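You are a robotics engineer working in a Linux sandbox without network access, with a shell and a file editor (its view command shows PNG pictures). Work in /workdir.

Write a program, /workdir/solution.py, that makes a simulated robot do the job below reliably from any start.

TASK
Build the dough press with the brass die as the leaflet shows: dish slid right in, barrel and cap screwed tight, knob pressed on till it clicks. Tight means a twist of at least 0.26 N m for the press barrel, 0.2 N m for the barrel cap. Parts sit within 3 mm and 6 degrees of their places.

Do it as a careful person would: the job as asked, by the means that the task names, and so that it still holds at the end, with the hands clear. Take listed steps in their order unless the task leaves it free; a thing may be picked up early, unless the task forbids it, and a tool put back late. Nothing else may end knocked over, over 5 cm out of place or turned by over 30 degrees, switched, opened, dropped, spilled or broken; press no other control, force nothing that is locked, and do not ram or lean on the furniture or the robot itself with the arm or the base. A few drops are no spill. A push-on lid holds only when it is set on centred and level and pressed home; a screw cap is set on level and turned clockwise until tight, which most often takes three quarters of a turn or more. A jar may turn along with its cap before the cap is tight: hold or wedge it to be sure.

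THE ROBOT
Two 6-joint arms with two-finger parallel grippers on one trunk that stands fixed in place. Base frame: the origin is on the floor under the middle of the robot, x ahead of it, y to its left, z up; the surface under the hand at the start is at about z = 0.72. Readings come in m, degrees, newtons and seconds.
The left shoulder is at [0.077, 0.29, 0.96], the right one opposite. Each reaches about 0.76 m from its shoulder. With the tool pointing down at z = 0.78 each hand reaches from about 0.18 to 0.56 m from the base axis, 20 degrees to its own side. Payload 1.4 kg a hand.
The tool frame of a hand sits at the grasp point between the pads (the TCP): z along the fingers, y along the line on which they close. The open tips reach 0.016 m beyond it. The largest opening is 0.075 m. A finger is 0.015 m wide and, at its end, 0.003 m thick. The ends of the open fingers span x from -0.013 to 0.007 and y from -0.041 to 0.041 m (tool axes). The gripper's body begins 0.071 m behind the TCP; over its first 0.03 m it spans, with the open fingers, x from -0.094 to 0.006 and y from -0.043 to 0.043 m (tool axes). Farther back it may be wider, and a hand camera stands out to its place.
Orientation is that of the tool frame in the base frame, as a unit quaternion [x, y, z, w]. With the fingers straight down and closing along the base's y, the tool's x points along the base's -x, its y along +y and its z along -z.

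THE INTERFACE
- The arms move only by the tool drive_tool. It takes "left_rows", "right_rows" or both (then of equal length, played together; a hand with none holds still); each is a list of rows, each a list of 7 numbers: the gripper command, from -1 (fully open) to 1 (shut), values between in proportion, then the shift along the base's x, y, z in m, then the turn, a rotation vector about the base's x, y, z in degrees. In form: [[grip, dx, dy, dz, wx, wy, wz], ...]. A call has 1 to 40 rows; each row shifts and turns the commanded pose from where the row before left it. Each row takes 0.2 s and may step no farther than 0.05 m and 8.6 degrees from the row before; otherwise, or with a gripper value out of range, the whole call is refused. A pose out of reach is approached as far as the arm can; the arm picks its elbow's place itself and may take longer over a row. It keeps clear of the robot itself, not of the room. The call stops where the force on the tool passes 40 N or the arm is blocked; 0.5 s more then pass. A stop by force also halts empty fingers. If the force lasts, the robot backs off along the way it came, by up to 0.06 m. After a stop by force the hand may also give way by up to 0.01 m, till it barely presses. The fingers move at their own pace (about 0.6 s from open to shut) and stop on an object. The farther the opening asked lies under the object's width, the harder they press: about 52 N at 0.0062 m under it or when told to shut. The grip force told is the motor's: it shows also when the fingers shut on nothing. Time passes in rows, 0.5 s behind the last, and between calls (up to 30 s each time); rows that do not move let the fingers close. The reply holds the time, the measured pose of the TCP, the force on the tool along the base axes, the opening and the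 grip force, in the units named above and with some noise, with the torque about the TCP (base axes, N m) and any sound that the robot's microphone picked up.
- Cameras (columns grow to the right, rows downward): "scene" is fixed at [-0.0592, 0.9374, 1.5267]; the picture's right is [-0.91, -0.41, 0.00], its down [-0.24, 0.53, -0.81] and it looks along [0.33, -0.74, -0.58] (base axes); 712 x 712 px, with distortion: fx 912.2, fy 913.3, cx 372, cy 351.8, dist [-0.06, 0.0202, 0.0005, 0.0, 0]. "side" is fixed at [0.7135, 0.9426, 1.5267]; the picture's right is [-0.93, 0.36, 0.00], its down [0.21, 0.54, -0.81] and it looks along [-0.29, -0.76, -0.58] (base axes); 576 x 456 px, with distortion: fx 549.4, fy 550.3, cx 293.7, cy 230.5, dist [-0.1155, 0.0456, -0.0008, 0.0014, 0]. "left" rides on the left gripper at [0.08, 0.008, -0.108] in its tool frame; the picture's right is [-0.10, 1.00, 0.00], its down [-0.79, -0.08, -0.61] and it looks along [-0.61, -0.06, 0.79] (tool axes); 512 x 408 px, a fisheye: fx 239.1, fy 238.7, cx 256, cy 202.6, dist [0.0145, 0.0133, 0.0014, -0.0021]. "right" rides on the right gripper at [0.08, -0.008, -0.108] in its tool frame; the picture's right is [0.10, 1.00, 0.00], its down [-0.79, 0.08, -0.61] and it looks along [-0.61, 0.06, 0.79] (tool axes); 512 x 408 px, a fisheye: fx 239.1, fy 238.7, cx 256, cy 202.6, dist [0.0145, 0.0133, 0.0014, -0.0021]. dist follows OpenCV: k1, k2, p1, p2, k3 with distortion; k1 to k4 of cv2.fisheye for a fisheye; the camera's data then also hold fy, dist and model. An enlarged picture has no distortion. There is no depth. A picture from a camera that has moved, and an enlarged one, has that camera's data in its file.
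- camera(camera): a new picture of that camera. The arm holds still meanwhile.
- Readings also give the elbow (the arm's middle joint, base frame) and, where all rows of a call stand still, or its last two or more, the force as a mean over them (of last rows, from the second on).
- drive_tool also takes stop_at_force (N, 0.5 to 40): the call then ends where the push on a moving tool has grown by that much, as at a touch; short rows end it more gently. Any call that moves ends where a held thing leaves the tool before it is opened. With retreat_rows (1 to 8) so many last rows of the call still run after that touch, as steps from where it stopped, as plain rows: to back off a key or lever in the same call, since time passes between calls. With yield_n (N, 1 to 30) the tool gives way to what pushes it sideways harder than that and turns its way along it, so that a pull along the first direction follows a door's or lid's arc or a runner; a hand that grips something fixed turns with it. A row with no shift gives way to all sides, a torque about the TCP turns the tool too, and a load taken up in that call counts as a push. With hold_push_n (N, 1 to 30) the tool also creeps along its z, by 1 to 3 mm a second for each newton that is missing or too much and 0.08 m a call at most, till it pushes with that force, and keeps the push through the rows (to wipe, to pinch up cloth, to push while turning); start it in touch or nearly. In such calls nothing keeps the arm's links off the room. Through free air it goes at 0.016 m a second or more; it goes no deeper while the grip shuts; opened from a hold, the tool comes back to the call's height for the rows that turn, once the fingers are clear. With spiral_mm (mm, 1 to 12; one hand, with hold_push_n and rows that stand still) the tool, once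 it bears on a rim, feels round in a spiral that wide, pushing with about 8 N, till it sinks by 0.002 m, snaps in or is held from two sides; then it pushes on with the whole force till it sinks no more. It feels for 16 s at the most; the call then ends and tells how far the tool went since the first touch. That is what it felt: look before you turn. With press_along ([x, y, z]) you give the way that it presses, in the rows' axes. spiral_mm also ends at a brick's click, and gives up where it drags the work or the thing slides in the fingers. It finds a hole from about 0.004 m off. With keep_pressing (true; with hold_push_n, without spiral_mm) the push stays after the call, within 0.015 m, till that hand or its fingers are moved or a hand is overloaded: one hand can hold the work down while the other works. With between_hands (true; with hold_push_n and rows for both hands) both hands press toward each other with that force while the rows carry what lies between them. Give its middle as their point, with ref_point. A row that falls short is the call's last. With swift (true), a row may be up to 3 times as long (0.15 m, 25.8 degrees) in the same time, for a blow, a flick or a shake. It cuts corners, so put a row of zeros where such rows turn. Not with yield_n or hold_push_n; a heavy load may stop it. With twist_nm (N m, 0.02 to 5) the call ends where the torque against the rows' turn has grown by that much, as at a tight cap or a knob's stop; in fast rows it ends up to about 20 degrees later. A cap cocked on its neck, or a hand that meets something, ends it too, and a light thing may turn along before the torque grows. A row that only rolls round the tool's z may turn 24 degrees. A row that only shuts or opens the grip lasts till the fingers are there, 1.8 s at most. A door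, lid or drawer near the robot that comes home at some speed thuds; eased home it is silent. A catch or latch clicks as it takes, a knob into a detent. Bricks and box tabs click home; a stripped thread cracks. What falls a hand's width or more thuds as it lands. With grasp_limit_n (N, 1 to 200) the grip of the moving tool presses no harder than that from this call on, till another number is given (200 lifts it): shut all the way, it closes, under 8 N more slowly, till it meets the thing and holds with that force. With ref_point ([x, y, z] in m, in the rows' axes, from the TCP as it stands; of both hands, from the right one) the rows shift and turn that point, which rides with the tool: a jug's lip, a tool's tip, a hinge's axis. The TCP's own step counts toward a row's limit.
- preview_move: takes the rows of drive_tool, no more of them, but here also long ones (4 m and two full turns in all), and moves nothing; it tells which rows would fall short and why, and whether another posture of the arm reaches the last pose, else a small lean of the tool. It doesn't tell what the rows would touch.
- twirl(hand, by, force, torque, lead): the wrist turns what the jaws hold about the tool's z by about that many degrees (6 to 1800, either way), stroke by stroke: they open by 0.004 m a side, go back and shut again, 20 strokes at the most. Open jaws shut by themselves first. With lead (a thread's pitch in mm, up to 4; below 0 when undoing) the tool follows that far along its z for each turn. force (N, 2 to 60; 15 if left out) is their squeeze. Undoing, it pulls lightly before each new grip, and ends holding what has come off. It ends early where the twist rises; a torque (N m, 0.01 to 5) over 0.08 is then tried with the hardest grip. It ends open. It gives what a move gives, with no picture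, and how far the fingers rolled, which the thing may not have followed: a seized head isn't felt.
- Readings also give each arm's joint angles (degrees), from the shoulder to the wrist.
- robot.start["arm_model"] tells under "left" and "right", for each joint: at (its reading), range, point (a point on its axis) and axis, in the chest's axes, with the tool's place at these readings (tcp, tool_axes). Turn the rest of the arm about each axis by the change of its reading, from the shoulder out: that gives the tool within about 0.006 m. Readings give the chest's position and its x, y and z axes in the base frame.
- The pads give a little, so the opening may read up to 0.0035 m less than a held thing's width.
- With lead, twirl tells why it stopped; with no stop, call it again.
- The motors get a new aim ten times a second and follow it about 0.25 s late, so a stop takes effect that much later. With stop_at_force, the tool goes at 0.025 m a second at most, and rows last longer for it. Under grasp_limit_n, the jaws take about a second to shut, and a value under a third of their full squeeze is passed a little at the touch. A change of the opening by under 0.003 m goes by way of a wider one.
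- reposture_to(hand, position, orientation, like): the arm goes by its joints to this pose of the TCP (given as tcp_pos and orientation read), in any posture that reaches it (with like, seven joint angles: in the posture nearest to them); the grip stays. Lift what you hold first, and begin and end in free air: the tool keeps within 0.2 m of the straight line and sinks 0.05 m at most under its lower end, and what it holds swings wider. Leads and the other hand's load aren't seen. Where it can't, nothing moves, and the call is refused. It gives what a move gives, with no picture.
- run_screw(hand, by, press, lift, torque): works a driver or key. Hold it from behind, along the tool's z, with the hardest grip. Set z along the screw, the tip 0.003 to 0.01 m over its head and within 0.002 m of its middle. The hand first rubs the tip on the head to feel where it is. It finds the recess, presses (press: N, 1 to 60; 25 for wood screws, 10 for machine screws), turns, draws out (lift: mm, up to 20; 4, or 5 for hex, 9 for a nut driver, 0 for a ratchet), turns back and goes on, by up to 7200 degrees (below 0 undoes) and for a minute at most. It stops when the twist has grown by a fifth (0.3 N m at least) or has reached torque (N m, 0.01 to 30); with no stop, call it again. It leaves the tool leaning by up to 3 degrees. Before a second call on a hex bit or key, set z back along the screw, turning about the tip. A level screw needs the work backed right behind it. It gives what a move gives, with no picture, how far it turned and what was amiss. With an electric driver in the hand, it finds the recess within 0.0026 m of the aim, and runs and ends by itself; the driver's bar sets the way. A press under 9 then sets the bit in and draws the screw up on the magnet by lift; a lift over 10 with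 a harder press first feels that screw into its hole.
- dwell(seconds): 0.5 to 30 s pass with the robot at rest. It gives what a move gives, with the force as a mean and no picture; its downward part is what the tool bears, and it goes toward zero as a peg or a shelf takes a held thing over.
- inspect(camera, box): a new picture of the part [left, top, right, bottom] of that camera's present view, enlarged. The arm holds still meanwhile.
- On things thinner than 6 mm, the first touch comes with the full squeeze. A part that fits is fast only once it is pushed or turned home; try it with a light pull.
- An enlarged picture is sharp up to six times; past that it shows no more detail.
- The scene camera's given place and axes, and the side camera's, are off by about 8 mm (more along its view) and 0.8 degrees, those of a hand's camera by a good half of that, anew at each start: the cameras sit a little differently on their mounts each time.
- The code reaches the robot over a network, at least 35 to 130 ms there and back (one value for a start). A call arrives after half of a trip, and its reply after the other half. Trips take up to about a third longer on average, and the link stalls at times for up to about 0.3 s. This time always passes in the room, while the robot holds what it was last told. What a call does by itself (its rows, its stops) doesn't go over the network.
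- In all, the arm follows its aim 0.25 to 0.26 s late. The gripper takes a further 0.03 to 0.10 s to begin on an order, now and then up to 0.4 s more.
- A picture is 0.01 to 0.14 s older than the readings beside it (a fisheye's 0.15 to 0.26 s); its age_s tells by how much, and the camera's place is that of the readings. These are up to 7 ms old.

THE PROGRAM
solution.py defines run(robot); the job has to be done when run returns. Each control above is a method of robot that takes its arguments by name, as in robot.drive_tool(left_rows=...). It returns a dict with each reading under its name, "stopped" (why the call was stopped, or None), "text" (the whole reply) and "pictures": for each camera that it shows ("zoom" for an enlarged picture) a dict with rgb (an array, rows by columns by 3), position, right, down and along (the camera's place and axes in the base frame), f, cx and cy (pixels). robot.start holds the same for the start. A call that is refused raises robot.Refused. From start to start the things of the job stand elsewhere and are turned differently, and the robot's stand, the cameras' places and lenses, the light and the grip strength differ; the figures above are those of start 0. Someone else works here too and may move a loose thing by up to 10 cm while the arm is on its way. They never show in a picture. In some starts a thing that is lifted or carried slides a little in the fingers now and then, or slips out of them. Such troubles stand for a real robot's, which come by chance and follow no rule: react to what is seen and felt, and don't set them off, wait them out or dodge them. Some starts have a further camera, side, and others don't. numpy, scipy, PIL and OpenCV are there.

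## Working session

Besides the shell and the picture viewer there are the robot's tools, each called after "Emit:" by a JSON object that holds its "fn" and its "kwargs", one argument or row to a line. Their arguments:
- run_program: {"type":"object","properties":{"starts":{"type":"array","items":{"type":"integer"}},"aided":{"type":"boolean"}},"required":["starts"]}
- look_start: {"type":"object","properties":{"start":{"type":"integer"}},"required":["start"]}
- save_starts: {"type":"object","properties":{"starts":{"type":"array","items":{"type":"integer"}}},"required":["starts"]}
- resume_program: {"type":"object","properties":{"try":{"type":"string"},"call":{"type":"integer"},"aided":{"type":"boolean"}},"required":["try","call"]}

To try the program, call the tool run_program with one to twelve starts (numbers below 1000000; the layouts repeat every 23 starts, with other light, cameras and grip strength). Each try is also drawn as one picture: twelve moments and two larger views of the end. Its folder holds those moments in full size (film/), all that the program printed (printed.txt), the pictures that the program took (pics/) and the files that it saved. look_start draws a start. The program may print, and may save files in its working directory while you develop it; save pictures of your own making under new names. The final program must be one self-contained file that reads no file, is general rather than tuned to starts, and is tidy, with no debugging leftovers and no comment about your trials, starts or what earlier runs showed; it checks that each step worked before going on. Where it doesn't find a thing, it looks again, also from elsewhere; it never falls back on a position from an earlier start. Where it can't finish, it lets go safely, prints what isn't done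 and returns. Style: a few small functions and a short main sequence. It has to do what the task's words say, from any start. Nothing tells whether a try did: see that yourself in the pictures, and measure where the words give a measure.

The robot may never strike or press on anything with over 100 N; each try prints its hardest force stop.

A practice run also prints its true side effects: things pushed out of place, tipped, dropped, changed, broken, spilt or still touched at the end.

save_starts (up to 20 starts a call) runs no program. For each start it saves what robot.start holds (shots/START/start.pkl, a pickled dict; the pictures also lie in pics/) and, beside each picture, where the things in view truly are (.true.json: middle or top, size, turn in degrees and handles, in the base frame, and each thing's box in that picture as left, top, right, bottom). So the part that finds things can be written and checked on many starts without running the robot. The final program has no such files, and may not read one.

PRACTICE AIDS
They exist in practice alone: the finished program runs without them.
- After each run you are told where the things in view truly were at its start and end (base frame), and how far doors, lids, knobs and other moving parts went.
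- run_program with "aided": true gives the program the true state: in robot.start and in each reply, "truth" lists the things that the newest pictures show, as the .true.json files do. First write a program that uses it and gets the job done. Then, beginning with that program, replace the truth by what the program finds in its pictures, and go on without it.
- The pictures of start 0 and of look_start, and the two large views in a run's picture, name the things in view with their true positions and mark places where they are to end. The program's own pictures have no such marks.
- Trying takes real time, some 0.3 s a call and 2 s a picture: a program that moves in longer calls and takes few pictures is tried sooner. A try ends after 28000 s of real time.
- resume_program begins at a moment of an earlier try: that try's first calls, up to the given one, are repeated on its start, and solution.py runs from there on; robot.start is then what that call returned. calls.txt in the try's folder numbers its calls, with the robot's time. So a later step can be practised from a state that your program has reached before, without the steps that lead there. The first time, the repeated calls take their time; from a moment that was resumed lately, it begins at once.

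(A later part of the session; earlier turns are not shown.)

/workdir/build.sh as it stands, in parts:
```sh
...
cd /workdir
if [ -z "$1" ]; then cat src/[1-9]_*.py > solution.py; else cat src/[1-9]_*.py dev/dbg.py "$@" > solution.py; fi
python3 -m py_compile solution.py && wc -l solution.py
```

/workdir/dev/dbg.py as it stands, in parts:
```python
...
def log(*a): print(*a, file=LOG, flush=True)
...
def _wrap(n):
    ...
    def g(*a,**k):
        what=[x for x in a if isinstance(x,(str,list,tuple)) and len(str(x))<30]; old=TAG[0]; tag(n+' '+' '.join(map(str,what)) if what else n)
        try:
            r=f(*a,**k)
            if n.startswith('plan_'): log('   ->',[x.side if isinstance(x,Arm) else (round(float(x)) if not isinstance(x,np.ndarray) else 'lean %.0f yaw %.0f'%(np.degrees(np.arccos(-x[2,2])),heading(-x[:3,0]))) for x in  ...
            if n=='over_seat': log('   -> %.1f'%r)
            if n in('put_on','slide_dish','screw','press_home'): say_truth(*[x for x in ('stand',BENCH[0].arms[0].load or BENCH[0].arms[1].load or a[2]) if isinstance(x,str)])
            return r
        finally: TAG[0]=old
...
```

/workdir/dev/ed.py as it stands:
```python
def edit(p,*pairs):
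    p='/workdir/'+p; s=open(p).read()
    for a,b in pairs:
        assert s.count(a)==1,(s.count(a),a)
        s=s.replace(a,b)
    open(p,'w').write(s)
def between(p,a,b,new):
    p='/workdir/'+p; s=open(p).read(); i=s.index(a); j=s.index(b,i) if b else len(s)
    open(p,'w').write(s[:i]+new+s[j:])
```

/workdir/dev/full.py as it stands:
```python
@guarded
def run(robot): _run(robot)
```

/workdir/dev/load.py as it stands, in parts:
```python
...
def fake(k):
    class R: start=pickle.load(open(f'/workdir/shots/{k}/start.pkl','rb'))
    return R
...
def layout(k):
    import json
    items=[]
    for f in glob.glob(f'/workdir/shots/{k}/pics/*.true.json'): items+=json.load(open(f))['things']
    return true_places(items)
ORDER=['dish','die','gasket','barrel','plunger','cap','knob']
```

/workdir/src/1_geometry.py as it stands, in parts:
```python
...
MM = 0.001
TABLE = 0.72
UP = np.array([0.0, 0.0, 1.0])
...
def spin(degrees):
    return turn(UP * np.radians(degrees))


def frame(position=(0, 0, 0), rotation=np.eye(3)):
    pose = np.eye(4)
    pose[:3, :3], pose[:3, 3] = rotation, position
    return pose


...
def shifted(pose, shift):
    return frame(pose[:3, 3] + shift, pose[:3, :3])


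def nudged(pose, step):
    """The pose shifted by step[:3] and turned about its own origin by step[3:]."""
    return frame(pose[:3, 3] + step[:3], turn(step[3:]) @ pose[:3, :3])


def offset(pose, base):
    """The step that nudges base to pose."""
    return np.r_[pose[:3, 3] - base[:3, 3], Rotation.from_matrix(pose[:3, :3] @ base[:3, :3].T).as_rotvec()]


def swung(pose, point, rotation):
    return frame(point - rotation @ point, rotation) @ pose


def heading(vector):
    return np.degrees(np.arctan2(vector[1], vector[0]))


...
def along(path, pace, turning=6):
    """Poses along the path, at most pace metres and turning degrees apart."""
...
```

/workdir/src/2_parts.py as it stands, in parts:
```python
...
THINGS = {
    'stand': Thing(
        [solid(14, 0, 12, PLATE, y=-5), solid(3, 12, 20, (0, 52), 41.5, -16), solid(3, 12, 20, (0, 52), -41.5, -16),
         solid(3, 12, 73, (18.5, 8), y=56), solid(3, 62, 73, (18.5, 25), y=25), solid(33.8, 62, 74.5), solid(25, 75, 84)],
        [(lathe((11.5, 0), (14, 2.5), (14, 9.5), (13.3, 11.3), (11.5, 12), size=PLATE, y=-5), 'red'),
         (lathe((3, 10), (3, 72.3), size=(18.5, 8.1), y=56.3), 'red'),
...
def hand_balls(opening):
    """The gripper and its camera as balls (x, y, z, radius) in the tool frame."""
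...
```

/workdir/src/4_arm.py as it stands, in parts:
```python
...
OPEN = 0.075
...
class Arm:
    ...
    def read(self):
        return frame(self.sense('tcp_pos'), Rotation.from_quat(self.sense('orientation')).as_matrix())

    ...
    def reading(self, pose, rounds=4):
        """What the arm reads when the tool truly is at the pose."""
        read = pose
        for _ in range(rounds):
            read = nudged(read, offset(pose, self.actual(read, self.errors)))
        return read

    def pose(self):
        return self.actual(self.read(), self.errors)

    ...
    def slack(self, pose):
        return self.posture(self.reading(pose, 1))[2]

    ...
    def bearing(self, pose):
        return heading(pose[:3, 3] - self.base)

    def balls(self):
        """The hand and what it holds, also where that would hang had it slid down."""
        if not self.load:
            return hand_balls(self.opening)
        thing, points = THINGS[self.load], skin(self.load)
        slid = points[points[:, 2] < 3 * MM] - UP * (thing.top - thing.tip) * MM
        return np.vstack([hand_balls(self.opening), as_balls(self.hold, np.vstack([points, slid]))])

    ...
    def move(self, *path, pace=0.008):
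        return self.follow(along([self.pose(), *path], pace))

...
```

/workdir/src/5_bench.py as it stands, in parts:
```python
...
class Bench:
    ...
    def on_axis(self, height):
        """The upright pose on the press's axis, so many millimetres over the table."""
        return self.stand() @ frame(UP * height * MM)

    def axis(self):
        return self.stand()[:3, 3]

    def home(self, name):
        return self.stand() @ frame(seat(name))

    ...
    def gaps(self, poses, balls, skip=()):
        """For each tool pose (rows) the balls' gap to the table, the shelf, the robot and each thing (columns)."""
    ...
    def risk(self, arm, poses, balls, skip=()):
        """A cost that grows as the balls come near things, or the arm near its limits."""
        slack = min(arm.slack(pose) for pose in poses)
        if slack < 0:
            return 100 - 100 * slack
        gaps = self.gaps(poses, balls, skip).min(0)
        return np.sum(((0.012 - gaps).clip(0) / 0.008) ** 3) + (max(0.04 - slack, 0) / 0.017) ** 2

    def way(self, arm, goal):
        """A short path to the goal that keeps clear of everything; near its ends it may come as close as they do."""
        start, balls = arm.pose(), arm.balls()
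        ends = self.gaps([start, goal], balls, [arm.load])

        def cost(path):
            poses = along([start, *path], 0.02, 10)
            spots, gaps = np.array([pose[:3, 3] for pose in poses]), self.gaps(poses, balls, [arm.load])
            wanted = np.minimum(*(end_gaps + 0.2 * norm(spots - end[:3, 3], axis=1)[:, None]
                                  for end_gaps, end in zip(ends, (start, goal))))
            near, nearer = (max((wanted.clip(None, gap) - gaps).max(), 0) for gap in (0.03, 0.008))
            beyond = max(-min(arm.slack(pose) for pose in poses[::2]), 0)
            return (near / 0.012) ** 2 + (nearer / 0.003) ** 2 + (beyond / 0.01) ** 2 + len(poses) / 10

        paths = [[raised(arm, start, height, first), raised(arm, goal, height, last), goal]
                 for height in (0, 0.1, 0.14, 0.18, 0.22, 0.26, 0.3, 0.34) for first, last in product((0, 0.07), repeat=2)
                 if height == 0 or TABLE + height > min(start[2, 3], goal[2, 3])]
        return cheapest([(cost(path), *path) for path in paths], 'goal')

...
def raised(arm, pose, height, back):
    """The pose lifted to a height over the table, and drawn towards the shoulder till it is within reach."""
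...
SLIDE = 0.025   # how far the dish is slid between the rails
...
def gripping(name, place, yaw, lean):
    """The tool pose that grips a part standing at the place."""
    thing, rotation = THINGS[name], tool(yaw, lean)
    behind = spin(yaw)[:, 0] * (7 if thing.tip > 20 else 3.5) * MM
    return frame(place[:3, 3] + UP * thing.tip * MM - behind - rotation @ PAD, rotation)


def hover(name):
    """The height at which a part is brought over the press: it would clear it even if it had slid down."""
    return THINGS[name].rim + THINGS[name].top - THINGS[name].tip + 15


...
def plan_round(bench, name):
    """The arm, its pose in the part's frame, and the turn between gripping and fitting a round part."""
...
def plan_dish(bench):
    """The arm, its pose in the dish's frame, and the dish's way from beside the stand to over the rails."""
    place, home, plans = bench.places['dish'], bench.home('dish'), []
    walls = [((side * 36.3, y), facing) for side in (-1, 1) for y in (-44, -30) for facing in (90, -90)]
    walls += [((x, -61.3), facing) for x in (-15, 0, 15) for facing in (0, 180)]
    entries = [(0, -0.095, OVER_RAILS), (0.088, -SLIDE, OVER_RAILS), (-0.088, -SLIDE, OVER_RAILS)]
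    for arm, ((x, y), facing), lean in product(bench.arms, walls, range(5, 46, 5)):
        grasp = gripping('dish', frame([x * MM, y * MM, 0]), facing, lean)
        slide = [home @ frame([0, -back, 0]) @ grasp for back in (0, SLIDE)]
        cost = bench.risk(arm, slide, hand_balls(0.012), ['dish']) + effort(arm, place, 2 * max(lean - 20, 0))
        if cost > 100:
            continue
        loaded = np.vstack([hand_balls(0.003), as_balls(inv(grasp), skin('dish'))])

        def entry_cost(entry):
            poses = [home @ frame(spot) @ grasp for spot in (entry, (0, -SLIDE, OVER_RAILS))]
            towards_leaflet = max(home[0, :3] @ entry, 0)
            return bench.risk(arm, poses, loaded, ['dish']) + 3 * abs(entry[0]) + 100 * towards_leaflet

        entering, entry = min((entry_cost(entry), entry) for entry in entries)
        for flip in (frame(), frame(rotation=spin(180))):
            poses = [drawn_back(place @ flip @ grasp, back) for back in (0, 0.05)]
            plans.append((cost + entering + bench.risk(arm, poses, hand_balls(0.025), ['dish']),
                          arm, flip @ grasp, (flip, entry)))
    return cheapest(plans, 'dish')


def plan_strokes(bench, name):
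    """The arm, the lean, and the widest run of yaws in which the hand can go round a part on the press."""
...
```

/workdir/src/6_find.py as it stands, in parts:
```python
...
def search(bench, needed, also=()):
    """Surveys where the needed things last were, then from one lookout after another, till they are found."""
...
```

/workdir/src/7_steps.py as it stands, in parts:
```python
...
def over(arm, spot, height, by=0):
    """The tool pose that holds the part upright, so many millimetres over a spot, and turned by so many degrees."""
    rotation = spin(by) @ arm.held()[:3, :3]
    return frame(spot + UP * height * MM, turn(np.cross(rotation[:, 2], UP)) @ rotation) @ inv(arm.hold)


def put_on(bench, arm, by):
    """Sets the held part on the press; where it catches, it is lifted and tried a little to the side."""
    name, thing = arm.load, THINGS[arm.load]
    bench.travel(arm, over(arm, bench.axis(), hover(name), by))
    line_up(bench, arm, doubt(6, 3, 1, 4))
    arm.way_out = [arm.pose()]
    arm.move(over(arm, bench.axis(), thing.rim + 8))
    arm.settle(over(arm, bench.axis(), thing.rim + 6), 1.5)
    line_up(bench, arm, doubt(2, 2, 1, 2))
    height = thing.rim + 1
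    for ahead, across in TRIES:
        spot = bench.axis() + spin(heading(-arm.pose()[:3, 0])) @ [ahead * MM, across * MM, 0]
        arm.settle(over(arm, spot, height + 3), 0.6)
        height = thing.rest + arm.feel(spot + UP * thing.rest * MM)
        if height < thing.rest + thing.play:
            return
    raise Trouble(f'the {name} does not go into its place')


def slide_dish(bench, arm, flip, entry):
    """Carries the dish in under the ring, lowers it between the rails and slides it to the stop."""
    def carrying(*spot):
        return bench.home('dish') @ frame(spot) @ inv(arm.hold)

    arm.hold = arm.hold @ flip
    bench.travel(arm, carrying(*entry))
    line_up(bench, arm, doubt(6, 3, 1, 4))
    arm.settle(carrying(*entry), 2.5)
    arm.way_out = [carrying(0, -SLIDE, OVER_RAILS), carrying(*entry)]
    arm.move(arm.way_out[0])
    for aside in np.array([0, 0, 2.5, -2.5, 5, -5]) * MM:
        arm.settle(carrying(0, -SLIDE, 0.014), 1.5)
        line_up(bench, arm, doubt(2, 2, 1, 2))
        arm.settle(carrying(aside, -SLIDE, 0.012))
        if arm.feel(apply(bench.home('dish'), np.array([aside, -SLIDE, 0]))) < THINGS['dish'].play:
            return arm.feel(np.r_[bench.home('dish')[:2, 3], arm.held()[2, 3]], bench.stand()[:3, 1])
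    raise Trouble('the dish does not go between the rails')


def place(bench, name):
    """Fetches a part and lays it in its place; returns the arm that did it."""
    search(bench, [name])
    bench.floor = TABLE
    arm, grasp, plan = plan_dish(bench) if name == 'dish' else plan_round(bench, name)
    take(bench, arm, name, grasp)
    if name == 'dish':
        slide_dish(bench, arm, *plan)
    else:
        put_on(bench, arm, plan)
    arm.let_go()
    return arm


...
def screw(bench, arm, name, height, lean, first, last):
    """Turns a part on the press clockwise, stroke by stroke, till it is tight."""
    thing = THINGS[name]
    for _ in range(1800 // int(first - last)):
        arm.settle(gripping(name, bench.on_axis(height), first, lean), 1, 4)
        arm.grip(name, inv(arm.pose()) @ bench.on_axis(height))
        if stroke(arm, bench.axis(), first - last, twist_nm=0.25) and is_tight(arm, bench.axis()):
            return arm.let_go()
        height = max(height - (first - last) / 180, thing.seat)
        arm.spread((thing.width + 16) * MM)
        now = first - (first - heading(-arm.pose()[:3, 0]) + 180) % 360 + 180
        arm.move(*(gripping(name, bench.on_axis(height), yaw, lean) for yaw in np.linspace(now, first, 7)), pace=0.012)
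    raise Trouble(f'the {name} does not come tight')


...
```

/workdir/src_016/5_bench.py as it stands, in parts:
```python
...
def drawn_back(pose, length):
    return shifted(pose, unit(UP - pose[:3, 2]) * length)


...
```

```bash
cd /workdir && cat > /tmp/w4.py <<'E'
exec(open('/workdir/dev/ed.py').read())
edit('src/5_bench.py',('''        for flip in (frame(), frame(rotation=spin(180))):
            poses = [drawn_back(place @ flip @ grasp, back) for back in (0, 0.05)]
            plans.append((cost + entering + bench.risk(arm, poses, hand_balls(0.025), ['dish']),
                          arm, flip @ grasp, (flip, entry)))
    return cheapest(plans, 'dish')
''','''        for either_way in (place, place @ frame(rotation=spin(180))):
            poses = [drawn_back(either_way @ grasp, back) for back in (0, 0.05)]
            plans.append((cost + entering + bench.risk(arm, poses, hand_balls(0.025), ['dish']),
                          either_way, arm, grasp, entry))
    bench.places['dish'], *plan = cheapest(plans, 'dish')
    return plan
'''))
edit('src/7_steps.py',("def slide_dish(bench, arm, flip, entry):","def slide_dish(bench, arm, entry):"),("    arm.hold = arm.hold @ flip\n",""),
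('''    if name == 'dish':
        slide_dish(bench, arm, *plan)
    else:
        put_on(bench, arm, plan)
''',"    (slide_dish if name == 'dish' else put_on)(bench, arm, plan)\n"))
edit('dev/dbg.py',("r[2][1]))","r[2]))"))
E
python3 /tmp/w4.py; cat > dev/plans.py <<'E'
exec(open('/workdir/dev/load.py').read())
import time
C=[]
_c=cheapest
def cheapest(plans,name):
    C.append(min([p[0] for p in plans]+[999])); p=min(plans,key=lambda p:p[0]); return list(p[1:])
def setpose(a,T):
    r=a.reading(T); a.state=dict(a.state); a.state[a.side+'_tcp_pos']=r[:3,3]; a.state[a.side+'_orientation']=Rotation.from_matrix(r[:3,:3]).as_quat()
for k in (map(int,sys.argv[1:]) if sys.argv[1:] else range(23)):
    b=Bench(fake(k)); b.places=layout(k); lf=b.places.pop('leaflet',None); b.floor=TABLE; s=f'{k:2d}'; t=time.time()
    for n in ORDER:
        a,g,plan=plan_dish(b) if n=='dish' else plan_round(b,n); th=THINGS[n]
        s+=f' |{n[:3]} {a.side[0]} c{C[-1]:.0f} l{np.degrees(np.arccos(-g[2,2])):.0f}'
        if n=='dish': s+=f' {g[0,3]*1e3:.0f},{g[1,3]*1e3:.0f} e{np.sign(plan[0]):.0f}'
        a.opening=min((th.width+22)*MM,OPEN); b.way(a,drawn_back(b.places[n]@g,max(th.top-th.tip+20,50)*MM)); w1=C[-1]
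        setpose(a,shifted(b.places[n]@g,UP*.022)); a.load=n; a.hold=inv(g); a.opening=th.width*MM
        goal=b.home(n)@frame(plan)@g if n=='dish' else over(a,b.axis(),hover(n),plan)
        b.way(a,goal); w2=C[-1]; a.load=None
        if max(w1,w2)>6: s+=f' W{w1:.0f},{w2:.0f}'
        setpose(a,drawn_back(b.home(n)@g if n=='dish' else shifted(goal,-UP*(hover(n)-th.seat)*MM),max(th.top-th.tip+30,50)*MM))
        if th.rest>th.seat:
            a2,l,f,la=plan_strokes(b,n); s+=f' S{a2.side[0]}{l},{f-la:.0f}'
        del b.places[n]; b.built.append(n)
    print(s,f'{time.time()-t:.0f}s',flush=True)
E
(python3 dev/plans.py 0 1 2 3 4 5 6 7 8 9 10 11 > /tmp/p1.txt 2>&1 & python3 dev/plans.py 12 13 14 15 16 17 18 19 20 21 22 > /tmp/p2.txt 2>&1; wait); cat /tmp/p1.txt /tmp/p2.txt
```

```text
 0 |dis r c1 l20 -12,-61 e0 |die l c2 l20 |gas l c2 l20 |bar l c2 l20 Sl20,100 |plu r c4 l40 |cap l c2 l20 Sl20,100 |kno l c2 l20 Sl20,100 10s
 1 |dis r c16 l45 -25,-61 e-1 |die l c3 l20 |gas l c4 l20 |bar l c3 l25 Sl20,100 |plu l c4 l40 |cap r c3 l35 Sl30,100 |kno l c5 l40 Sl35,100 9s
 2 |dis r c1 l20 -12,-61 e0 |die l c3 l20 |gas l c2 l20 |bar l c2 l20 Sl20,100 |plu r c3 l35 |cap r c2 l25 Sl20,100 |kno l c2 l25 Sl25,100 10s
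 3 |dis r c1 l20 -18,-61 e0 |die l c3 l20 |gas l c3 l20 |bar l c2 l20 Sl20,100 |plu l c3 l35 |cap r c3 l30 Sl20,100 |kno l c2 l25 Sl30,100 10s
 4 |dis r c3 l20 36,-47 e0 |die r c5 l30 |gas l c5 l40 |bar l c6 l45 Sr35,80 |plu r c6 l50 |cap r c5 l45 Sr45,80 |kno l c6 l50 Sr45,80 9s
 5 |dis r c1 l20 18,-61 e0 |die r c3 l20 |gas l c4 l35 |bar r c3 l25 Sr20,100 |plu r c4 l35 |cap r c2 l25 Sr20,100 |kno l c5 l45 Sr25,100 9s
 6 |dis r c1 l20 -18,-61 e-1 |die l c3 l20 |gas l c3 l20 |bar l c2 l20 Sl20,100 |plu r c4 l35 |cap r c2 l25 Sl20,100 |kno l c7 l50 Sl25,100 11s
 7 |dis r c1 l20 -12,-61 e0 |die l c3 l20 |gas l c4 l30 |bar l c3 l30 Sr20,100 |plu r c4 l40 |cap r c2 l30 Sr20,100 |kno l c4 l35 Sr30,100 10s
 8 |dis r c1 l20 3,-61 e0 |die l c3 l20 |gas l c2 l20 |bar l c2 l20 Sl20,100 |plu l c4 l35 |cap l c3 l25 Sl20,100 |kno l c3 l25 Sl30,100 10s
 9 |dis r c1 l20 -12,-61 e0 |die r c3 l20 |gas l c2 l20 |bar r c2 l20 Sr20,100 |plu r c3 l30 |cap r c2 l20 Sr20,100 |kno l c3 l35 Sr20,100 10s
10 |dis r c1 l20 -12,-61 e0 |die l c3 l20 |gas l c3 l20 |bar l c3 l25 Sl20,100 |plu l c5 l40 |cap l c3 l30 Sl25,100 |kno l c3 l30 Sl30,100 10s
11 |dis r c3 l30 6,-61 e1 |die l c5 l35 |gas l c4 l35 |bar l c5 l45 Sl45,80 |plu r c7 l60 |cap r c6 l50 Sl50,80 |kno l c6 l50 Sl55,80 8s
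12 |dis r c1 l20 -12,-61 e-1 |die l c2 l20 |gas l c2 l20 |bar l c2 l20 Sl20,100 |plu r c3 l30 |cap r c1 l20 Sl20,100 |kno l c4 l35 Sl20,100 10s
13 |dis r c3 l25 36,-49 e0 |die l c3 l20 |gas l c2 l20 |bar l c2 l20 Sl20,100 |plu l c4 l35 |cap l c3 l25 Sl20,100 |kno l c3 l25 Sl20,100 10s
14 |dis r c1 l20 -12,-61 e0 |die l c4 l30 |gas l c4 l30 |bar l c4 l35 Sl35,100 |plu r c6 l50 |cap r c4 l40 Sl40,80 |kno l c4 l40 Sl45,80 10s
15 |dis r c1 l20 18,-61 e0 |die l c3 l25 |gas l c3 l25 |bar l c3 l30 Sl30,100 |plu l c6 l45 |cap l c4 l35 Sl35,100 |kno l c4 l35 Sl40,80 10s
16 |dis r c1 l20 -12,-61 e0 |die l c3 l25 |gas l c3 l25 |bar l c3 l30 Sr30,100 |plu r c5 l45 |cap r c3 l35 Sr35,100 |kno l c4 l35 Sr35,80 10s
17 |dis r c7 l20 36,-41 e-1 |die l c3 l20 |gas l c2 l20 |bar l c2 l20 Sr20,100 |plu r c2 l30 |cap r c1 l20 Sr20,100 |kno l c1 l20 Sr20,100 10s
18 |dis r c1 l20 -12,-61 e-1 |die l c3 l20 |gas l c2 l20 |bar l c2 l20 Sl20,100 |plu l c3 l25 |cap r c2 l25 Sl20,100 |kno l c3 l30 Sl20,100 10s
19 |dis r c2 l20 -12,-61 e0 |die l c4 l25 |gas l c3 l25 |bar l c3 l30 Sr20,100 |plu r c4 l40 |cap r c3 l30 Sr30,100 |kno l c4 l35 Sr35,100 10s
20 |dis r c1 l20 -12,-61 e0 |die l c3 l20 |gas l c2 l20 |bar l c2 l20 Sr20,100 |plu r c3 l35 |cap r c2 l25 Sr20,100 |kno l c2 l25 Sr25,100 10s
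21 |dis r c1 l20 -12,-61 e0 |die l c3 l20 |gas l c3 l20 |bar l c3 l25 Sl20,100 |plu r c5 l45 |cap r c3 l35 Sl25,100 |kno l c3 l30 Sl35,100 10s
22 |dis r c1 l15 -13,-61 e0 W2,127 |die l c3 l20 |gas l c3 l20 |bar l c3 l25 Sl20,100 |plu r c4 l45 |cap r c3 l35 Sl30,100 |kno l c4 l35 Sl35,100 10s
```

```bash
cd /workdir && cat > /tmp/d.py <<'E'
exec(open('/workdir/dev/plans.py').read().split("for k in (map")[0])
k=1; b=Bench(fake(k)); b.places=layout(k); b.places.pop('leaflet',None); b.floor=TABLE
P=[]
def cheapest(plans,name):
    P[:]=sorted(plans,key=lambda p:p[0]); return list(P[0][1:])
plan_dish(b)
home=b.home('dish')
for c,pl,a,g,e in P[:10]:
    sl=[home@frame([0,-x,0])@g for x in (0,SLIDE)]
    print('%.1f'%c,a.side,(g[:3,3]*1e3).round(),'lean %.0f yaw %.0f'%(np.degrees(np.arccos(-g[2,2])),heading(-(home@g)[:3,0])),e,'slack',[round(a.slack(p)*1e3) for p in sl+[home@frame(e)@g,pl@g]],'gaps',(b.gaps(sl+[home@frame([0,-SLIDE,.02])@g],hand_balls(.012),['dish']).min(1)*1e3).round())
k=22; b=Bench(fake(k)); b.places=layout(k); b.places.pop('leaflet',None); b.floor=TABLE
a,g,plan=plan_dish(b); n='dish'
setpose(a,shifted(b.places[n]@g,UP*.022)); a.load=n; a.hold=inv(g); a.opening=.0025
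goal=b.home(n)@frame(plan)@g
print(a.pose()[:3,3],heading(-a.pose()[:3,0]),goal[:3,3],heading(-goal[:3,0]),list(b.places))
b.way(a,goal)
for c,*path in P[:3]:
    poses=along([a.pose(),*path],.02,10); G=b.gaps(poses,a.balls(),[n]); print(c,[p[:3,3].round(3) for p in path],(G.min(0)*1e3).round(),(G[[0,-1]]*1e3).round(),min(a.slack(p) for p in poses))
E
python3 /tmp/d.py
```

```text
16.0 right [-25. -61.  26.] lean 45 yaw 85 (-0.088, -0.025, 0.02) slack [28, 5, 29, 42] gaps [11. 15. 11.]
35.9 right [ 36. -20.  26.] lean 45 yaw -5 (-0.088, -0.025, 0.02) slack [46, 30, 94, 115] gaps [-10.  -7.  -3.]
38.5 right [ 36. -21.  27.] lean 40 yaw -5 (-0.088, -0.025, 0.02) slack [32, 16, 77, 135] gaps [-12.  -6.   2.]
43.0 right [ 36. -35.  27.] lean 40 yaw -5 (-0.088, -0.025, 0.02) slack [23, 6, 67, 139] gaps [ -7. -11.  -2.]
44.5 right [-36. -20.  26.] lean 45 yaw -5 (-0.088, -0.025, 0.02) slack [102, 84, 140, 125] gaps [-10.  -7.  -3.]
51.8 right [ 36. -34.  26.] lean 45 yaw -5 (-0.088, -0.025, 0.02) slack [37, 21, 84, 119] gaps [-10. -11.  -9.]
51.9 right [-36. -22.  27.] lean 35 yaw -5 (-0.088, -0.025, 0.02) slack [70, 51, 103, 163] gaps [-10.  -5.  10.]
58.6 right [-36. -21.  27.] lean 40 yaw -5 (-0.088, -0.025, 0.02) slack [86, 68, 122, 144] gaps [-12.  -6.   2.]
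67.7 right [-36. -35.  27.] lean 40 yaw -5 (0, -0.095, 0.02) slack [76, 58, 3, 148] gaps [ -7. -11.  -2.]
69.8 right [-36. -24.  28.] lean 30 yaw -5 (-0.088, -0.025, 0.02) slack [53, 34, 84, 143] gaps [-7.  3. 18.]
[ 0.48 -0.36  0.77] -96.99999999998967 [ 0.3  -0.02  0.78] 102.0 ['stand', 'dish', 'die', 'gasket', 'plunger', 'barrel', 'cap', 'knob', 'noodle die', 'rest']
126.93386221350286 [array([ 0.36, -0.34,  1.06]), array([ 0.25, -0.08,  1.06]), array([ 0.3 , -0.02,  0.78])] [ 29.  93.  99.   9.  95. 230.  81. 165.  91. 305. 246. 222.] [[ 29.  93. 214. 205. 382. 485.  83. 370.  97. 491. 522. 482.]
 [ 39. 221. 102.   9.  95. 230.  81. 165.  91. 305. 246. 222.]] -0.12823678677250894
127.00533052508204 [array([ 0.46, -0.36,  0.98]), array([ 0.3 , -0.02,  0.98]), array([ 0.3 , -0.02,  0.78])] [ 29.  83. 102.   9.  95. 230.  81. 165.  91. 305. 246. 222.] [[ 29.  93. 214. 205. 382. 485.  83. 370.  97. 491. 522. 482.]
 [ 39. 221. 102.   9.  95. 230.  81. 165.  91. 305. 246. 222.]] -0.1305786534642042
127.39123529955829 [array([ 0.36, -0.34,  1.06]), array([ 0.25, -0.08,  1.06]), array([ 0.3 , -0.02,  0.78])] [ 29.  93.  99.   9.  95. 230.  81. 165.  91. 305. 246. 222.] [[ 29.  93. 214. 205. 382. 485.  83. 370.  97. 491. 522. 482.]
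 [ 39. 221. 102.   9.  95. 230.  81. 165.  91. 305. 246. 222.]] -0.12803888062163815
```

```bash
cd /workdir && cat > /tmp/w5.py <<'E'
exec(open('/workdir/dev/ed.py').read())
edit('src/5_bench.py',("paths = [[raised(arm, start, height, first), raised(arm, goal, height, last), goal]",
"paths = [[*crossing(arm, raised(arm, start, height, first), raised(arm, goal, height, last)), goal]"),
("def cheapest(plans",'''def crossing(arm, start, goal):
    """Both poses and one half way, which makes the hand turn round by the front, as its wrist must."""
    half = spin((arm.yaw(goal) - arm.yaw(start)) / 2)
    early, late = swung(start, start[:3, 3], half), swung(goal, goal[:3, 3], half.T)
    return start, nudged(early, offset(late, early) / 2), goal


def cheapest(plans'''))
edit('src/4_arm.py',("    def balls(self):",'''    def yaw(self, pose):
        """The heading in which the hand faces, within half a turn of its bearing from the shoulder."""
        return self.bearing(pose) + heading(spin(-self.bearing(pose)) @ -pose[:3, 0])

    def balls(self):'''))
edit('src/7_steps.py',('''        now = first - (first - heading(-arm.pose()[:3, 0]) + 180) % 360 + 180
        arm.move(*(gripping(name, bench.on_axis(height), yaw, lean) for yaw in np.linspace(now, first, 7)), pace=0.012)
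''','''        yaws = np.linspace(arm.yaw(arm.pose()), first, 7)
        arm.move(*(gripping(name, bench.on_axis(height), yaw, lean) for yaw in yaws), pace=0.012)
'''),("spin(heading(-arm.pose()[:3, 0]))","spin(arm.yaw(arm.pose()))"))
E
python3 /tmp/w5.py; python3 dev/plans.py 22 11 6; ./build.sh dev/full.py
```

```text
22 |dis r c1 l15 -13,-61 e0 |die l c3 l20 |gas l c3 l20 |bar l c3 l25 Sl20,100 |plu r c4 l45 |cap r c3 l35 Sl30,100 |kno l c4 l35 Sl35,100 10s
11 |dis r c3 l30 6,-61 e1 |die l c5 l35 |gas l c4 l35 |bar l c5 l45 Sl45,80 |plu r c7 l60 |cap r c6 l50 Sl50,80 |kno l c6 l50 Sl55,80 9s
 6 |dis r c1 l20 -18,-61 e-1 |die l c3 l20 |gas l c3 l20 |bar l c2 l20 Sl20,100 |plu r c4 l35 |cap r c2 l25 Sl20,100 |kno l c7 l50 Sl25,100 11s
1374 solution.py
```

Emit:
{"fn": "run_program", "kwargs": {
  "starts": [0,11],
  "aided": true
}}

```text
start 0: the program ran to its end; ended at 922 s after 550 calls; force stops 0; side effects: none; picture: runs/018_start0/film.png
truly, at the start (base frame, m): press stand middle [0.41, 0.062, 0.762], turned -89.0 degrees; catch dish middle [0.378, -0.179, 0.729], turned -71.0 degrees; stick die middle [0.332, 0.186, 0.726], turned -84.0 degrees; press gasket middle [0.314, 0.278, 0.734], turned -88.0 degrees; press plunger middle [0.485, -0.315, 0.787], turned 14.0 degrees; press barrel middle [0.429, 0.187, 0.774], turned 23.0 degrees; barrel cap middle [0.339, -0.072, 0.728], turned 1.0 degrees; palm knob middle [0.447, 0.324, 0.732], turned 130.0 degrees; gasket rest middle [0.314, 0.278, 0.726], turned -88.0 degrees; blue tray left inner wall middle [0.42, -0.388, 0.721], turned to 0.0 degrees (shut 90.0, open 0.0); noodle die middle [0.34, 0.345, 0.726], turned -90.0 degrees; blue tray left wall top middle [0.42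, -0.415, 0.721], turned to 0.0 degrees (shut 90.0, open 0.0); blue tray left front ear middle [0.331, -0.441, 0.721], turned to 0.0 degrees (shut 90.0, open 0.0); blue tray left outer wall middle [0.42, -0.443, 0.721], turned to 0.0 degrees (shut 90.0, open 0.0); leaflet middle [0.659, 0.001, 0.853], turned -99.0 degrees; egg middle [0.707, -0.103, 1.076], turned 17.0 degrees
truly, at the end (base frame, m): press stand middle [0.41, 0.062, 0.762], turned -89.0 degrees; catch dish middle [0.396, 0.061, 0.741], turned -89.0 degrees; stick die middle [0.415, 0.062, 0.808], turned -105.0 degrees; press gasket middle [0.415, 0.062, 0.807], turned -137.0 degrees; press plunger middle [0.416, 0.063, 0.881], turned 64.0 degrees; press barrel middle [0.415, 0.062, 0.85], turned -5.0 degrees; barrel cap middle [0.415, 0.062, 0.902], turned 18.0 degrees; palm knob middle [0.416, 0.063, 0.951], turned 93.0 degrees; noodle die middle [0.34, 0.345, 0.726], turned -90.0 degrees; blue tray left front ear middle [0.331, -0.441, 0.721], turned to 0.0 degrees (shut 90.0, open 0.0); gasket rest middle [0.314, 0.278, 0.726], turned -88.0 degrees; blue tray left inner wall middle [0.42, -0.388, 0.721], turned to 0.0 degrees (shut 90.0, open 0.0); blue tray left wall top middle [0.42, -0.415, 0.721], turned to 0.0 degrees (shut 90.0, open 0.0); blue tray left outer wall middle [0.42, -0.443, 0.721], turned to 0.0 degrees (shut 90.0, open 0.0); blue tray front wall middle [0.329, -0.57, 0.721], turned to 0.0 degrees (shut 90.0, open 0.0); blue tray middle [0.42, -0.57, 0.721], turned -90.0 degrees
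truly, parts that move: blue tray left inner wall turns from 90 (shut) to 0 (open) degrees: 0 at the start, 0 to 0 on the way, 0 at the end; blue tray left wall top turns from 90 (shut) to 0 (open) degrees: 0 at the start, 0 to 0 on the way, 0 at the end; blue tray left front ear turns from 90 (shut) to 0 (open) degrees: 0 at the start, 0 to 0 on the way, 0 at the end; blue tray left outer wall turns from 90 (shut) to 0 (open) degrees: 0 at the start, 0 to 0 on the way, 0 at the end; blue tray front wall turns from 90 (shut) to 0 (open) degrees: 0 at the start, 0 to 0 on the way, 0 at the end; blue tray left back ear turns from 90 (shut) to 0 (open) degrees: 0 at the start, 0 to 0 on the way, 0 at the end; blue tray back wall turns from 90 (shut) to 0 (open) degrees: 0 at the start, 0 to 0 on the way, 0 at the end

start 11: the program ran to its end; ended at 1176 s after 758 calls; force stops 0; side effects: none; picture: runs/018_start11/film.png
truly, at the start (base frame, m): press stand middle [0.583, 0.02, 0.762], turned -94.0 degrees; catch dish middle [0.519, -0.274, 0.729], turned -106.0 degrees; stick die middle [0.488, 0.143, 0.726], turned -77.0 degrees; press gasket middle [0.477, 0.214, 0.734], turned -72.0 degrees; press plunger middle [0.436, -0.129, 0.787], turned -4.0 degrees; press barrel middle [0.596, 0.161, 0.774], turned 176.0 degrees; barrel cap middle [0.522, -0.153, 0.728], turned 129.0 degrees; palm knob middle [0.654, 0.265, 0.732], turned -153.0 degrees; noodle die middle [0.49, 0.295, 0.726], turned -90.0 degrees; gasket rest middle [0.477, 0.214, 0.726], turned -72.0 degrees
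truly, at the end (base frame, m): press stand middle [0.583, 0.02, 0.762], turned -94.0 degrees; catch dish middle [0.569, 0.021, 0.741], turned -93.0 degrees; stick die middle [0.589, 0.02, 0.808], turned -75.0 degrees; press gasket middle [0.588, 0.02, 0.807], turned -118.0 degrees; press plunger middle [0.597, 0.026, 0.884], turned 3.0 degrees; press barrel middle [0.588, 0.02, 0.85], turned 153.0 degrees; barrel cap middle [0.6, 0.027, 0.908], turned 140.0 degrees; palm knob middle [0.654, 0.265, 0.732], turned -153.0 degrees; noodle die middle [0.49, 0.295, 0.726], turned -90.0 degrees; gasket rest middle [0.477, 0.214, 0.726], turned -72.0 degrees; blue tray left front ear middle [0.481, -0.491, 0.721], turned to 0.0 degrees (shut 90.0, open 0.0); blue tray left inner wall middle [0.57, -0.438, 0.721], turned to 0.0 degrees (shut 90.0, open 0.0); blue tray left wall top middle [0.57, -0.465, 0.721], turned to 0.0 degrees (shut 90.0, open 0.0); blue tray left outer wall middle [0.57, -0.492, 0.721], turned to 0.0 degrees (shut 90.0, open 0.0); blue tray front wall middle [0.48, -0.62, 0.721], turned to 0.0 degrees (shut 90.0, open 0.0)
truly, parts that move: blue tray left front ear turns from 90 (shut) to 0 (open) degrees: 0 at the start, 0 to 0 on the way, 0 at the end; blue tray left inner wall turns from 90 (shut) to 0 (open) degrees: 0 at the start, 0 to 0 on the way, 0 at the end; blue tray left wall top turns from 90 (shut) to 0 (open) degrees: 0 at the start, 0 to 0 on the way, 0 at the end; blue tray front wall turns from 90 (shut) to 0 (open) degrees: 0 at the start, 0 to 0 on the way, 0 at the end; blue tray left outer wall turns from 90 (shut) to 0 (open) degrees: 0 at the start, 0 to 0 on the way, 0 at the end; blue tray left back ear turns from 90 (shut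) to 0 (open) degrees: 0 at the start, 0 to 0 on the way, 0 at the end
Stopped: the cap cannot be found. Not fitted: cap, knob.
```

```bash
cd /workdir; cat > dev/sq.py <<'E'
import sys,re
# sq.py run [from-text>... [max lines]] [-v]
a=sys.argv[1:]; verbose='-v' in a; a=[x for x in a if x!='-v']
out=[]
for l in open(f'/workdir/runs/{a[0]}/log.txt'):
    l=re.sub(r'head pan,tilt: \[.*?\]','',l).rstrip()
    m=re.match(r'\s+TRUE (\w+) \[(.*?)\] yaw (\S+) tilt (\S+) \[(.*?)\]',l)
    if m: out[-1]+=f" |{m[1][:3]} {[round(float(x)*1e3) for x in m[2].split(',')]} y{float(m[3]):.0f} t{m[4]}".replace(', ',','); continue
    if l.startswith('keys'): continue
    if l.startswith('#'):
        if not verbose and not re.search('STOP|heard|push|spiral|reach',l): continue
        l=re.sub(r'\.\d(?=[,\]] ?[-\dF])','',l,count=3).replace(', ',',').replace("'",'').replace(',press_along: [0,0,-1]','').replace('the commanded pose is now the measured one','').replace('stopped in ','')[:190]
        l=re.sub(r'^(#\d+) \S+',r'\1',l); l=re.sub(r'STOP row (\d+) \(\w+ hand\): the torque.*',r'TQ\1',l)
    l=re.sub(r'(?<=\S) +',' ',l).replace('[ ','[').replace(' ]',']').replace(' fit ',' ').replace(' share ',' ').replace('np.float64',''); l=re.sub(r' at \[.*?\]','',l).strip()
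    l=re.sub(r'(\d)\.(?=[ \]])',r'\1',l); l=re.sub(r'-0(?=[ \]])','0',l); l=re.sub(r'(\.\d\d)\d+',r'\1',l)
    if l.startswith('height'):
        if verbose: out[-1]+=' h'+l[7:].replace(' lateral ','')
    elif l.startswith(('cost','->','worst','LOWERED')) and out: out[-1]+='; '+l.replace('LOWERED ','L')
    elif l.startswith('MOVED') and not verbose: pass
    elif l.startswith('pic') and not verbose:
        l=re.sub(r' moved \[.*?\]','',l) if ' err ' in l else re.sub(r'moved \[(\S+ \S+ \S+).*?\]',r'm[\1]',l)
        out[-1]+=' <'+l[4:].replace(' 0.',' .').replace(' err ',' e')+'>'
    else: out.append(l)
i=0
if len(a)>1:
    for key in a[1].split('>'):
        i=next((k for k,l in enumerate(out) if k>i and key in l),i)
print('\n'.join(out[i:i+(int(a[2]) if len(a)>2 else 60)]))
E
python3 dev/sq.py 018_start0 "found" 80; python3 dev/sq.py 018_start0 "press_home" 30 -v
```

```text
found dis[-1 -3 180] bar[0 0] cap[-2 2] die[-1 2] gas[1 3] res[1 3 180] kno[1 3] plu[1 -4]
CHECKPOINT prep call 56
== plan_dish; cost dish 0.7; -> ('right', array([-12., -61., 28]), 'lean 20', (0, -0.09, 0.02))
== take dish <38 dish .86 e[-0.9 1.2 -3.8]> <39 dish .91 e[-1.4 1.7 -2.8]>
== slide_dish (0, -0.09, 0.02) <40 dish .72 e[-3.1 -1 3.4]> <40 press .83 m[-1.7 .1 3.6]> <41 dish .81 e[-0.4 -2.6 0]> <41 press .70 m[0.5 .1 -0.8]>; L3.5; L1.8 |sta [410,62,762] y-89 t0 |dis [396,61,742] y-89 t1
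== over_seat dish <42 dish .88 e[1 -2.1 -0.6]> <42 press .79 m[-0.2 -0.5 -0.4]>; -> -0.2
CHECKPOINT dish call 99
== plan_round die; cost die 2.4; -> ['left', 'lean 20 yaw -12', -22]
== take die <43 die .93 e[-1.3 .4 -1.7]> <44 die .89 e[-1 1 -1.7]>
== put_on <45 die .98 e[0.2 .4 -0.6]> <45 press .87 m[0.6 .1 -1.1]> <46 die .92 e[-0.1 .4 .4]> <46 press .91 m[-0.2 0 .1]>; L-0.8 |sta [410,62,762] y-89 t0 |die [415,62,808] y-105 t0
== over_seat die <47 die .83 e[0.3 .1 .6]> <47 press .87 m[0.7 0 -0.2]>; -> 0.8
CHECKPOINT die call 133
== plan_round gasket; cost gasket 2.3; -> ['left', 'lean 20 yaw 16', -50]
== take gasket <48 gasket .89 e[-2.4 3.4 -1.4]> <49 gasket .94 e[-2.5 1.8 -1.2]>
== put_on <50 gasket .91 e[-0.7 -0.6 .2]> <50 press .87 m[-0.3 .1 -0.1]> <51 gasket .94 e[0.1 .1 .7]> <51 press .94 m[-0.2 .3 .4]>; L0.2 |sta [410,62,762] y-89 t0 |gas [415,62,808] y-138 t1
== over_seat gasket <52 gasket .92 e[0.9 -0.2 -0.6]> <52 press .89 m[0.7 .2 -0.6]>; -> -0.0
CHECKPOINT gasket call 164
== plan_round barrel; cost barrel 1.5; -> ['left', 'lean 20 yaw -17', -17]
== take barrel <53 barrel .83 e[-1 2.4 -0.8]> <54 barrel .86 e[-1.8 1.9 .1]>
== put_on <55 barrel .94 e[0.9 -0.6 .6]> <55 press .79 m[0.5 -0.8 -0.9]> <56 barrel .95 e[-0.6 .3 .6]> <56 press .71 m[-1.1 .2 .3]>; L-0.0 |sta [410,62,762] y-89 t0 |bar [415,63,856] y6 t0
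== over_seat barrel <57 barrel .93 e[-0.3 -0.8 1.2]> <57 press .87 m[0.5 -0.3 -0.1]>; -> 7.4
== fasten barrel
== plan_strokes barrel; cost barrel 4.3; -> ['left', 20, 16, -84]
== over_seat barrel <58 barrel .93 e[-0.3 .6 1.1]> <58 press .94 m[0.1 1.7 .9]>; -> 6.3
== screw barrel
#261 l n22 {twist_nm: 0.25} p [411,64,859] F [-0.2,-0.8,2.0] T [0.1,-0.3,-0.11] gap 45.7 51.4 TQ19 |sta [410,62,762] y-89 t0 |bar [415,63,850] y-3 t0
== over_seat barrel <59 barrel .91 e[0.2 -0.8 .5]> <59 press .78 m[0.2 -0.6 -0.2]>; -> 0.7
CHECKPOINT barrel call 269
== plan_round plunger; cost plunger 4.0; -> ['right', 'lean 40 yaw -2', 48]
== take plunger <60 plunger .88 e[0.8 -0.6 -2.8]> <61 plunger .88 e[1.3 0 -2.3]>
== put_on <62 plunger .94 e[0.5 -0.1 1.8]> <62 press .91 m[-0.3 .4 -0.5]> <63 plunger .91 e[0.7 -2.2 2.1]> <63 press .90 m[0.6 -0.9 .2]>; L1.0 |sta [410,62,762] y-89 t0 |plu [415,63,882] y63 t0
== over_seat plunger <64 plunger .94 e[-1 -0.8 .6]> <64 press .81 m[-0.4 -0.1 .4]>; -> 0.1
CHECKPOINT plunger call 330
== plan_round cap; cost cap 2.1; -> ['left', 'lean 20 yaw -53', 20]
== take cap <65 cap .95 e[-1.5 -0.9 3.2]> <66 cap .88 e[-1.7 -1.1 3.3]>
== put_on <67 cap .88 e[-0.4 2.2 3.3]> <67 press .89 m[1.3 1.6 .5]> <68 cap .88 e[-1.8 1.2 1.7]> <68 press .91 m[-0.3 .6 -0.4]>; L5.3; L5.5; L0.3 |sta [410,62,762] y-89 t0 |cap [415,63,908] y21 t0
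== over_seat cap <69 cap .96 e[-1.4 0 2.6]> <69 press .91 m[-0.4 .1 -0.1]>; -> 8.1
== fasten cap
== plan_strokes cap; cost cap 4.2; -> ['left', 20, 17, -83]
== over_seat cap <70 cap .96 e[-2.3 -2.6 2.5]> <70 press .93 m[-0.9 -1.5 -0.3]>; -> 8.2
== screw cap
#455 l n22 {twist_nm: 0.25} p [412,60,916] F [0.3,-0.9,0.9] T [0.06,0.11,-0.11] gap 54.8 51.7 TQ16 |sta [410,62,762] y-89 t0 |cap [415,63,902] y19 t0
== over_seat cap <71 cap .97 e[0.1 1.1 2.7]> <71 press .87 m[0.3 .2 -0.5]>; -> 2.7
TROUBLE the cap is not home
== clear_hands
== over_seat cap <72 cap .95 e[-1.2 -0.4 3.6]> <72 press .91 m[0.2 -0.4 -0.1]>; -> 3.2
== fasten cap
== plan_strokes cap; cost cap 4.3; -> ['left', 20, 16, -84]
== over_seat cap <73 cap .97 e[-2 -0.5 3.3]> <73 press .95 m[-0.6 .6 .7]>; -> 2.2
== screw cap
#474 l n22 {twist_nm: 0.25} p [410,57,914] F [0.0,1.1,-1.7] T [0.2,0.2,-0.24] gap 54.1 51.4 TQ2 |sta [410,62,762] y-89 t0 |cap [415,63,902] y18 t0
== over_seat cap <74 cap .94 e[-1.5 -1.1 3.2]> <74 press .91 m[0 -0.2 .6]>; -> 2.1
CHECKPOINT cap call 480
== plan_round knob; cost knob 1.6; -> ['left', 'lean 20 yaw 5', -38]
== take knob <75 knob .96 e[-1.5 2.8 .6]> <76 knob .96 e[-1.7 2.6 .6]>
== put_on <77 knob .78 e[0.8 -1.2 2.3]> <77 press .87 m[-0.4 .6 1.8]> <78 knob .77 e[1.3 -0.6 -0.2]> <78 press .89 m[-0.2 .6 .3]>
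#506 l n3 p [411,59,960] F [0.4,-1.7,2.8] T [0.06,0.09,0.03] gap 40.1 51.4 heard: snap; L-7.1 |sta [410,62,762] y-89 t0 |kno [414,63,952] y92 t0
== over_seat knob <79 knob .80 e[1.7 -2.2 -0.9]> <79 press .88 m[0.9 -1 -2.1]>; -> 1.2
== fasten knob
== plan_strokes knob; cost knob 4.2; -> ['left', 20, 16, -84]
== over_seat knob <80 knob .81 e[0.2 -1.6 .7]> <80 press .87 m[-0.4 -0.5 -0.7]>; -> 1.5
== press_home |sta [410,62,762] y-89 t0 |kno [413,63,956] y93 t1
== over_seat knob <81 knob .86 e[0.7 -1.7 1.6]> <81 press .86 m[-0.5 .3 1.2]>; -> 0.5
CHECKPOINT knob call 549
END calls 550 cpu 70
== press_home
#523 l n3 p [411,58,960] F [1.4,-0.8,3.4] T [0.0,0.1,0.02] gap 40.4 52.7 h1.8[0.5 -0.2 0]
#524 l n3 p [410,58,960] F [-1.0,0.8,5.1] T [0.0,0.19,0.0] gap 40.4 52.1 h1.5[-0.2 -0.5 0]
#525 l n3 p [411,59,960] F [1.9,-1.3,6.7] T [0.04,0.17,-0.04] gap 40.4 52.4 h1.6[0.9 -0.1 0]
#526 l n3 p [410,59,959] F [0.4,-0.5,5.1] T [0.06,0.15,-0.02] gap 40.4 52.3 h0.9[0 0 0]
#527 l n3 p [411,58,959] F [-0.3,1.1,5.9] T [0.06,0.17,-0.03] gap 40.4 51.8 h0.7[0.7 -0.6 0]
#528 l n3 p [411,58,959] F [-0.2,0.4,8.0] T [0.08,0.14,-0.02] gap 40.4 51.3 h0.5[0.9 -0.8 0]
#529 l n3 p [411,58,959] F [-0.7,0.3,10.1] T [0.09,0.18,-0.04] gap 40.4 51.3 h0.2[1.3 -0.8 0]
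#530 l n3 p [411,58,958] F [-1.4,0.8,10.6] T [0.15,0.19,-0.02] gap 40.4 51.9 h-0.0[1.6 -1.1 0]
#531 l n3 p [411,58,958] F [-1.6,1.5,12.3] T [0.13,0.16,0.02] gap 40.4 52.3 h-0.3[2 -1.2 0]
#532 l n3 p [412,58,958] F [-2.3,1.0,12.8] T [0.11,0.09,-0.01] gap 40.4 52.1 h-0.5[2.5 -1.2 0]
#533 l n3 p [411,58,958] F [-2.3,1.6,14.9] T [0.16,0.11,0.01] gap 40.4 51.7 h-0.9[2.2 -1.6 0]
#534 l n3 p [411,58,957] F [-2.7,2.3,16.0] T [0.13,0.09,0.0] gap 40.4 51.4 h-1.3[2.4 -1.5 0]
#535 l n3 p [411,58,957] F [-3.5,2.6,17.5] T [0.19,0.09,0.0] gap 40.4 51.6 h-1.4[2.6 -1.6 0]
#536 l n3 p [411,58,957] F [-4.2,3.1,18.8] T [0.21,0.03,-0.01] gap 40.4 51.8 h-1.5[2.6 -1.6 0]
#537 l n3 p [411,58,957] F [-4.2,4.2,20.1] T [0.17,0.04,0.05] gap 40.4 52.2 h-1.8[2.7 -1.6 0]
#538 l n3 p [411,59,957] F [-5.0,2.8,21.4] T [0.2,0.07,0.02] gap 40.4 51.3 h-2.0[3 -1.3 0]
#539 l n3 p [411,59,956] F [-6.0,2.5,21.8] T [0.28,0.01,-0.02] gap 40.4 51.9 h-2.2[3.2 -1.8 0]
#540 l n3 p [411,59,955] F [-5.0,3.8,22.2] T [0.25,-0.03,0.01] gap 40.4 51.4 h-3.6[3.1 -1.7 0]
#541 l n3 p [410,59,952] F [-5.9,4.4,24.3] T [0.26,0.03,0.0] gap 40.4 51.8 h-6.3[3 -1.9 0]
#542 l n3 p [410,59,952] F [-6.1,4.5,24.5] T [0.21,-0.01,-0.02] gap 40.4 51.9 h-6.9[3.1 -2 0]
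#543 l n3 p [410,59,951] F [-7.3,5.2,26.4] T [0.24,-0.03,0.01] gap 40.4 51.8 h-7.3[3.1 -1.7 0]
#544 l n3 p [409,59,950] F [-7.3,4.9,27.9] T [0.28,-0.04,0.04] gap 40.4 51.5 h-8.8[2.3 -1.8 0]
#545 l n3 p [409,60,949] F [-8.2,6.3,28.5] T [0.27,-0.02,-0.01] gap 40.4 52.4 h-9.6[2 -1.2 0]
MOVED plunger [0.41, 0.06, 0.88] 64.0 @ 545 -> [0.41, 0.06, 0.88] 64.0 tilt 1 @ 546
#546 l n13 p [406,60,964] F [2.0,-0.9,-1.2] T [-0.1,-0.22,-0.05] gap 40.4 51.3 |sta [410,62,762] y-89 t0 |kno [413,63,956] y93 t1
MOVED plunger [0.41, 0.06, 0.88] 64.0 @ 546 -> [0.41, 0.06, 0.88] 64.0 tilt 0 @ 547
#547 l n2 p [383,75,953] F [-0.6,1.1,-0.6] T [-0.03,-0.04,-0.01] gap 56.3 0.0
#548 l n9 p [372,83,994] F [0.2,0.1,-0.7] T [0.0,-0.01,0.01] gap 56.3 0.0
== over_seat knob
```

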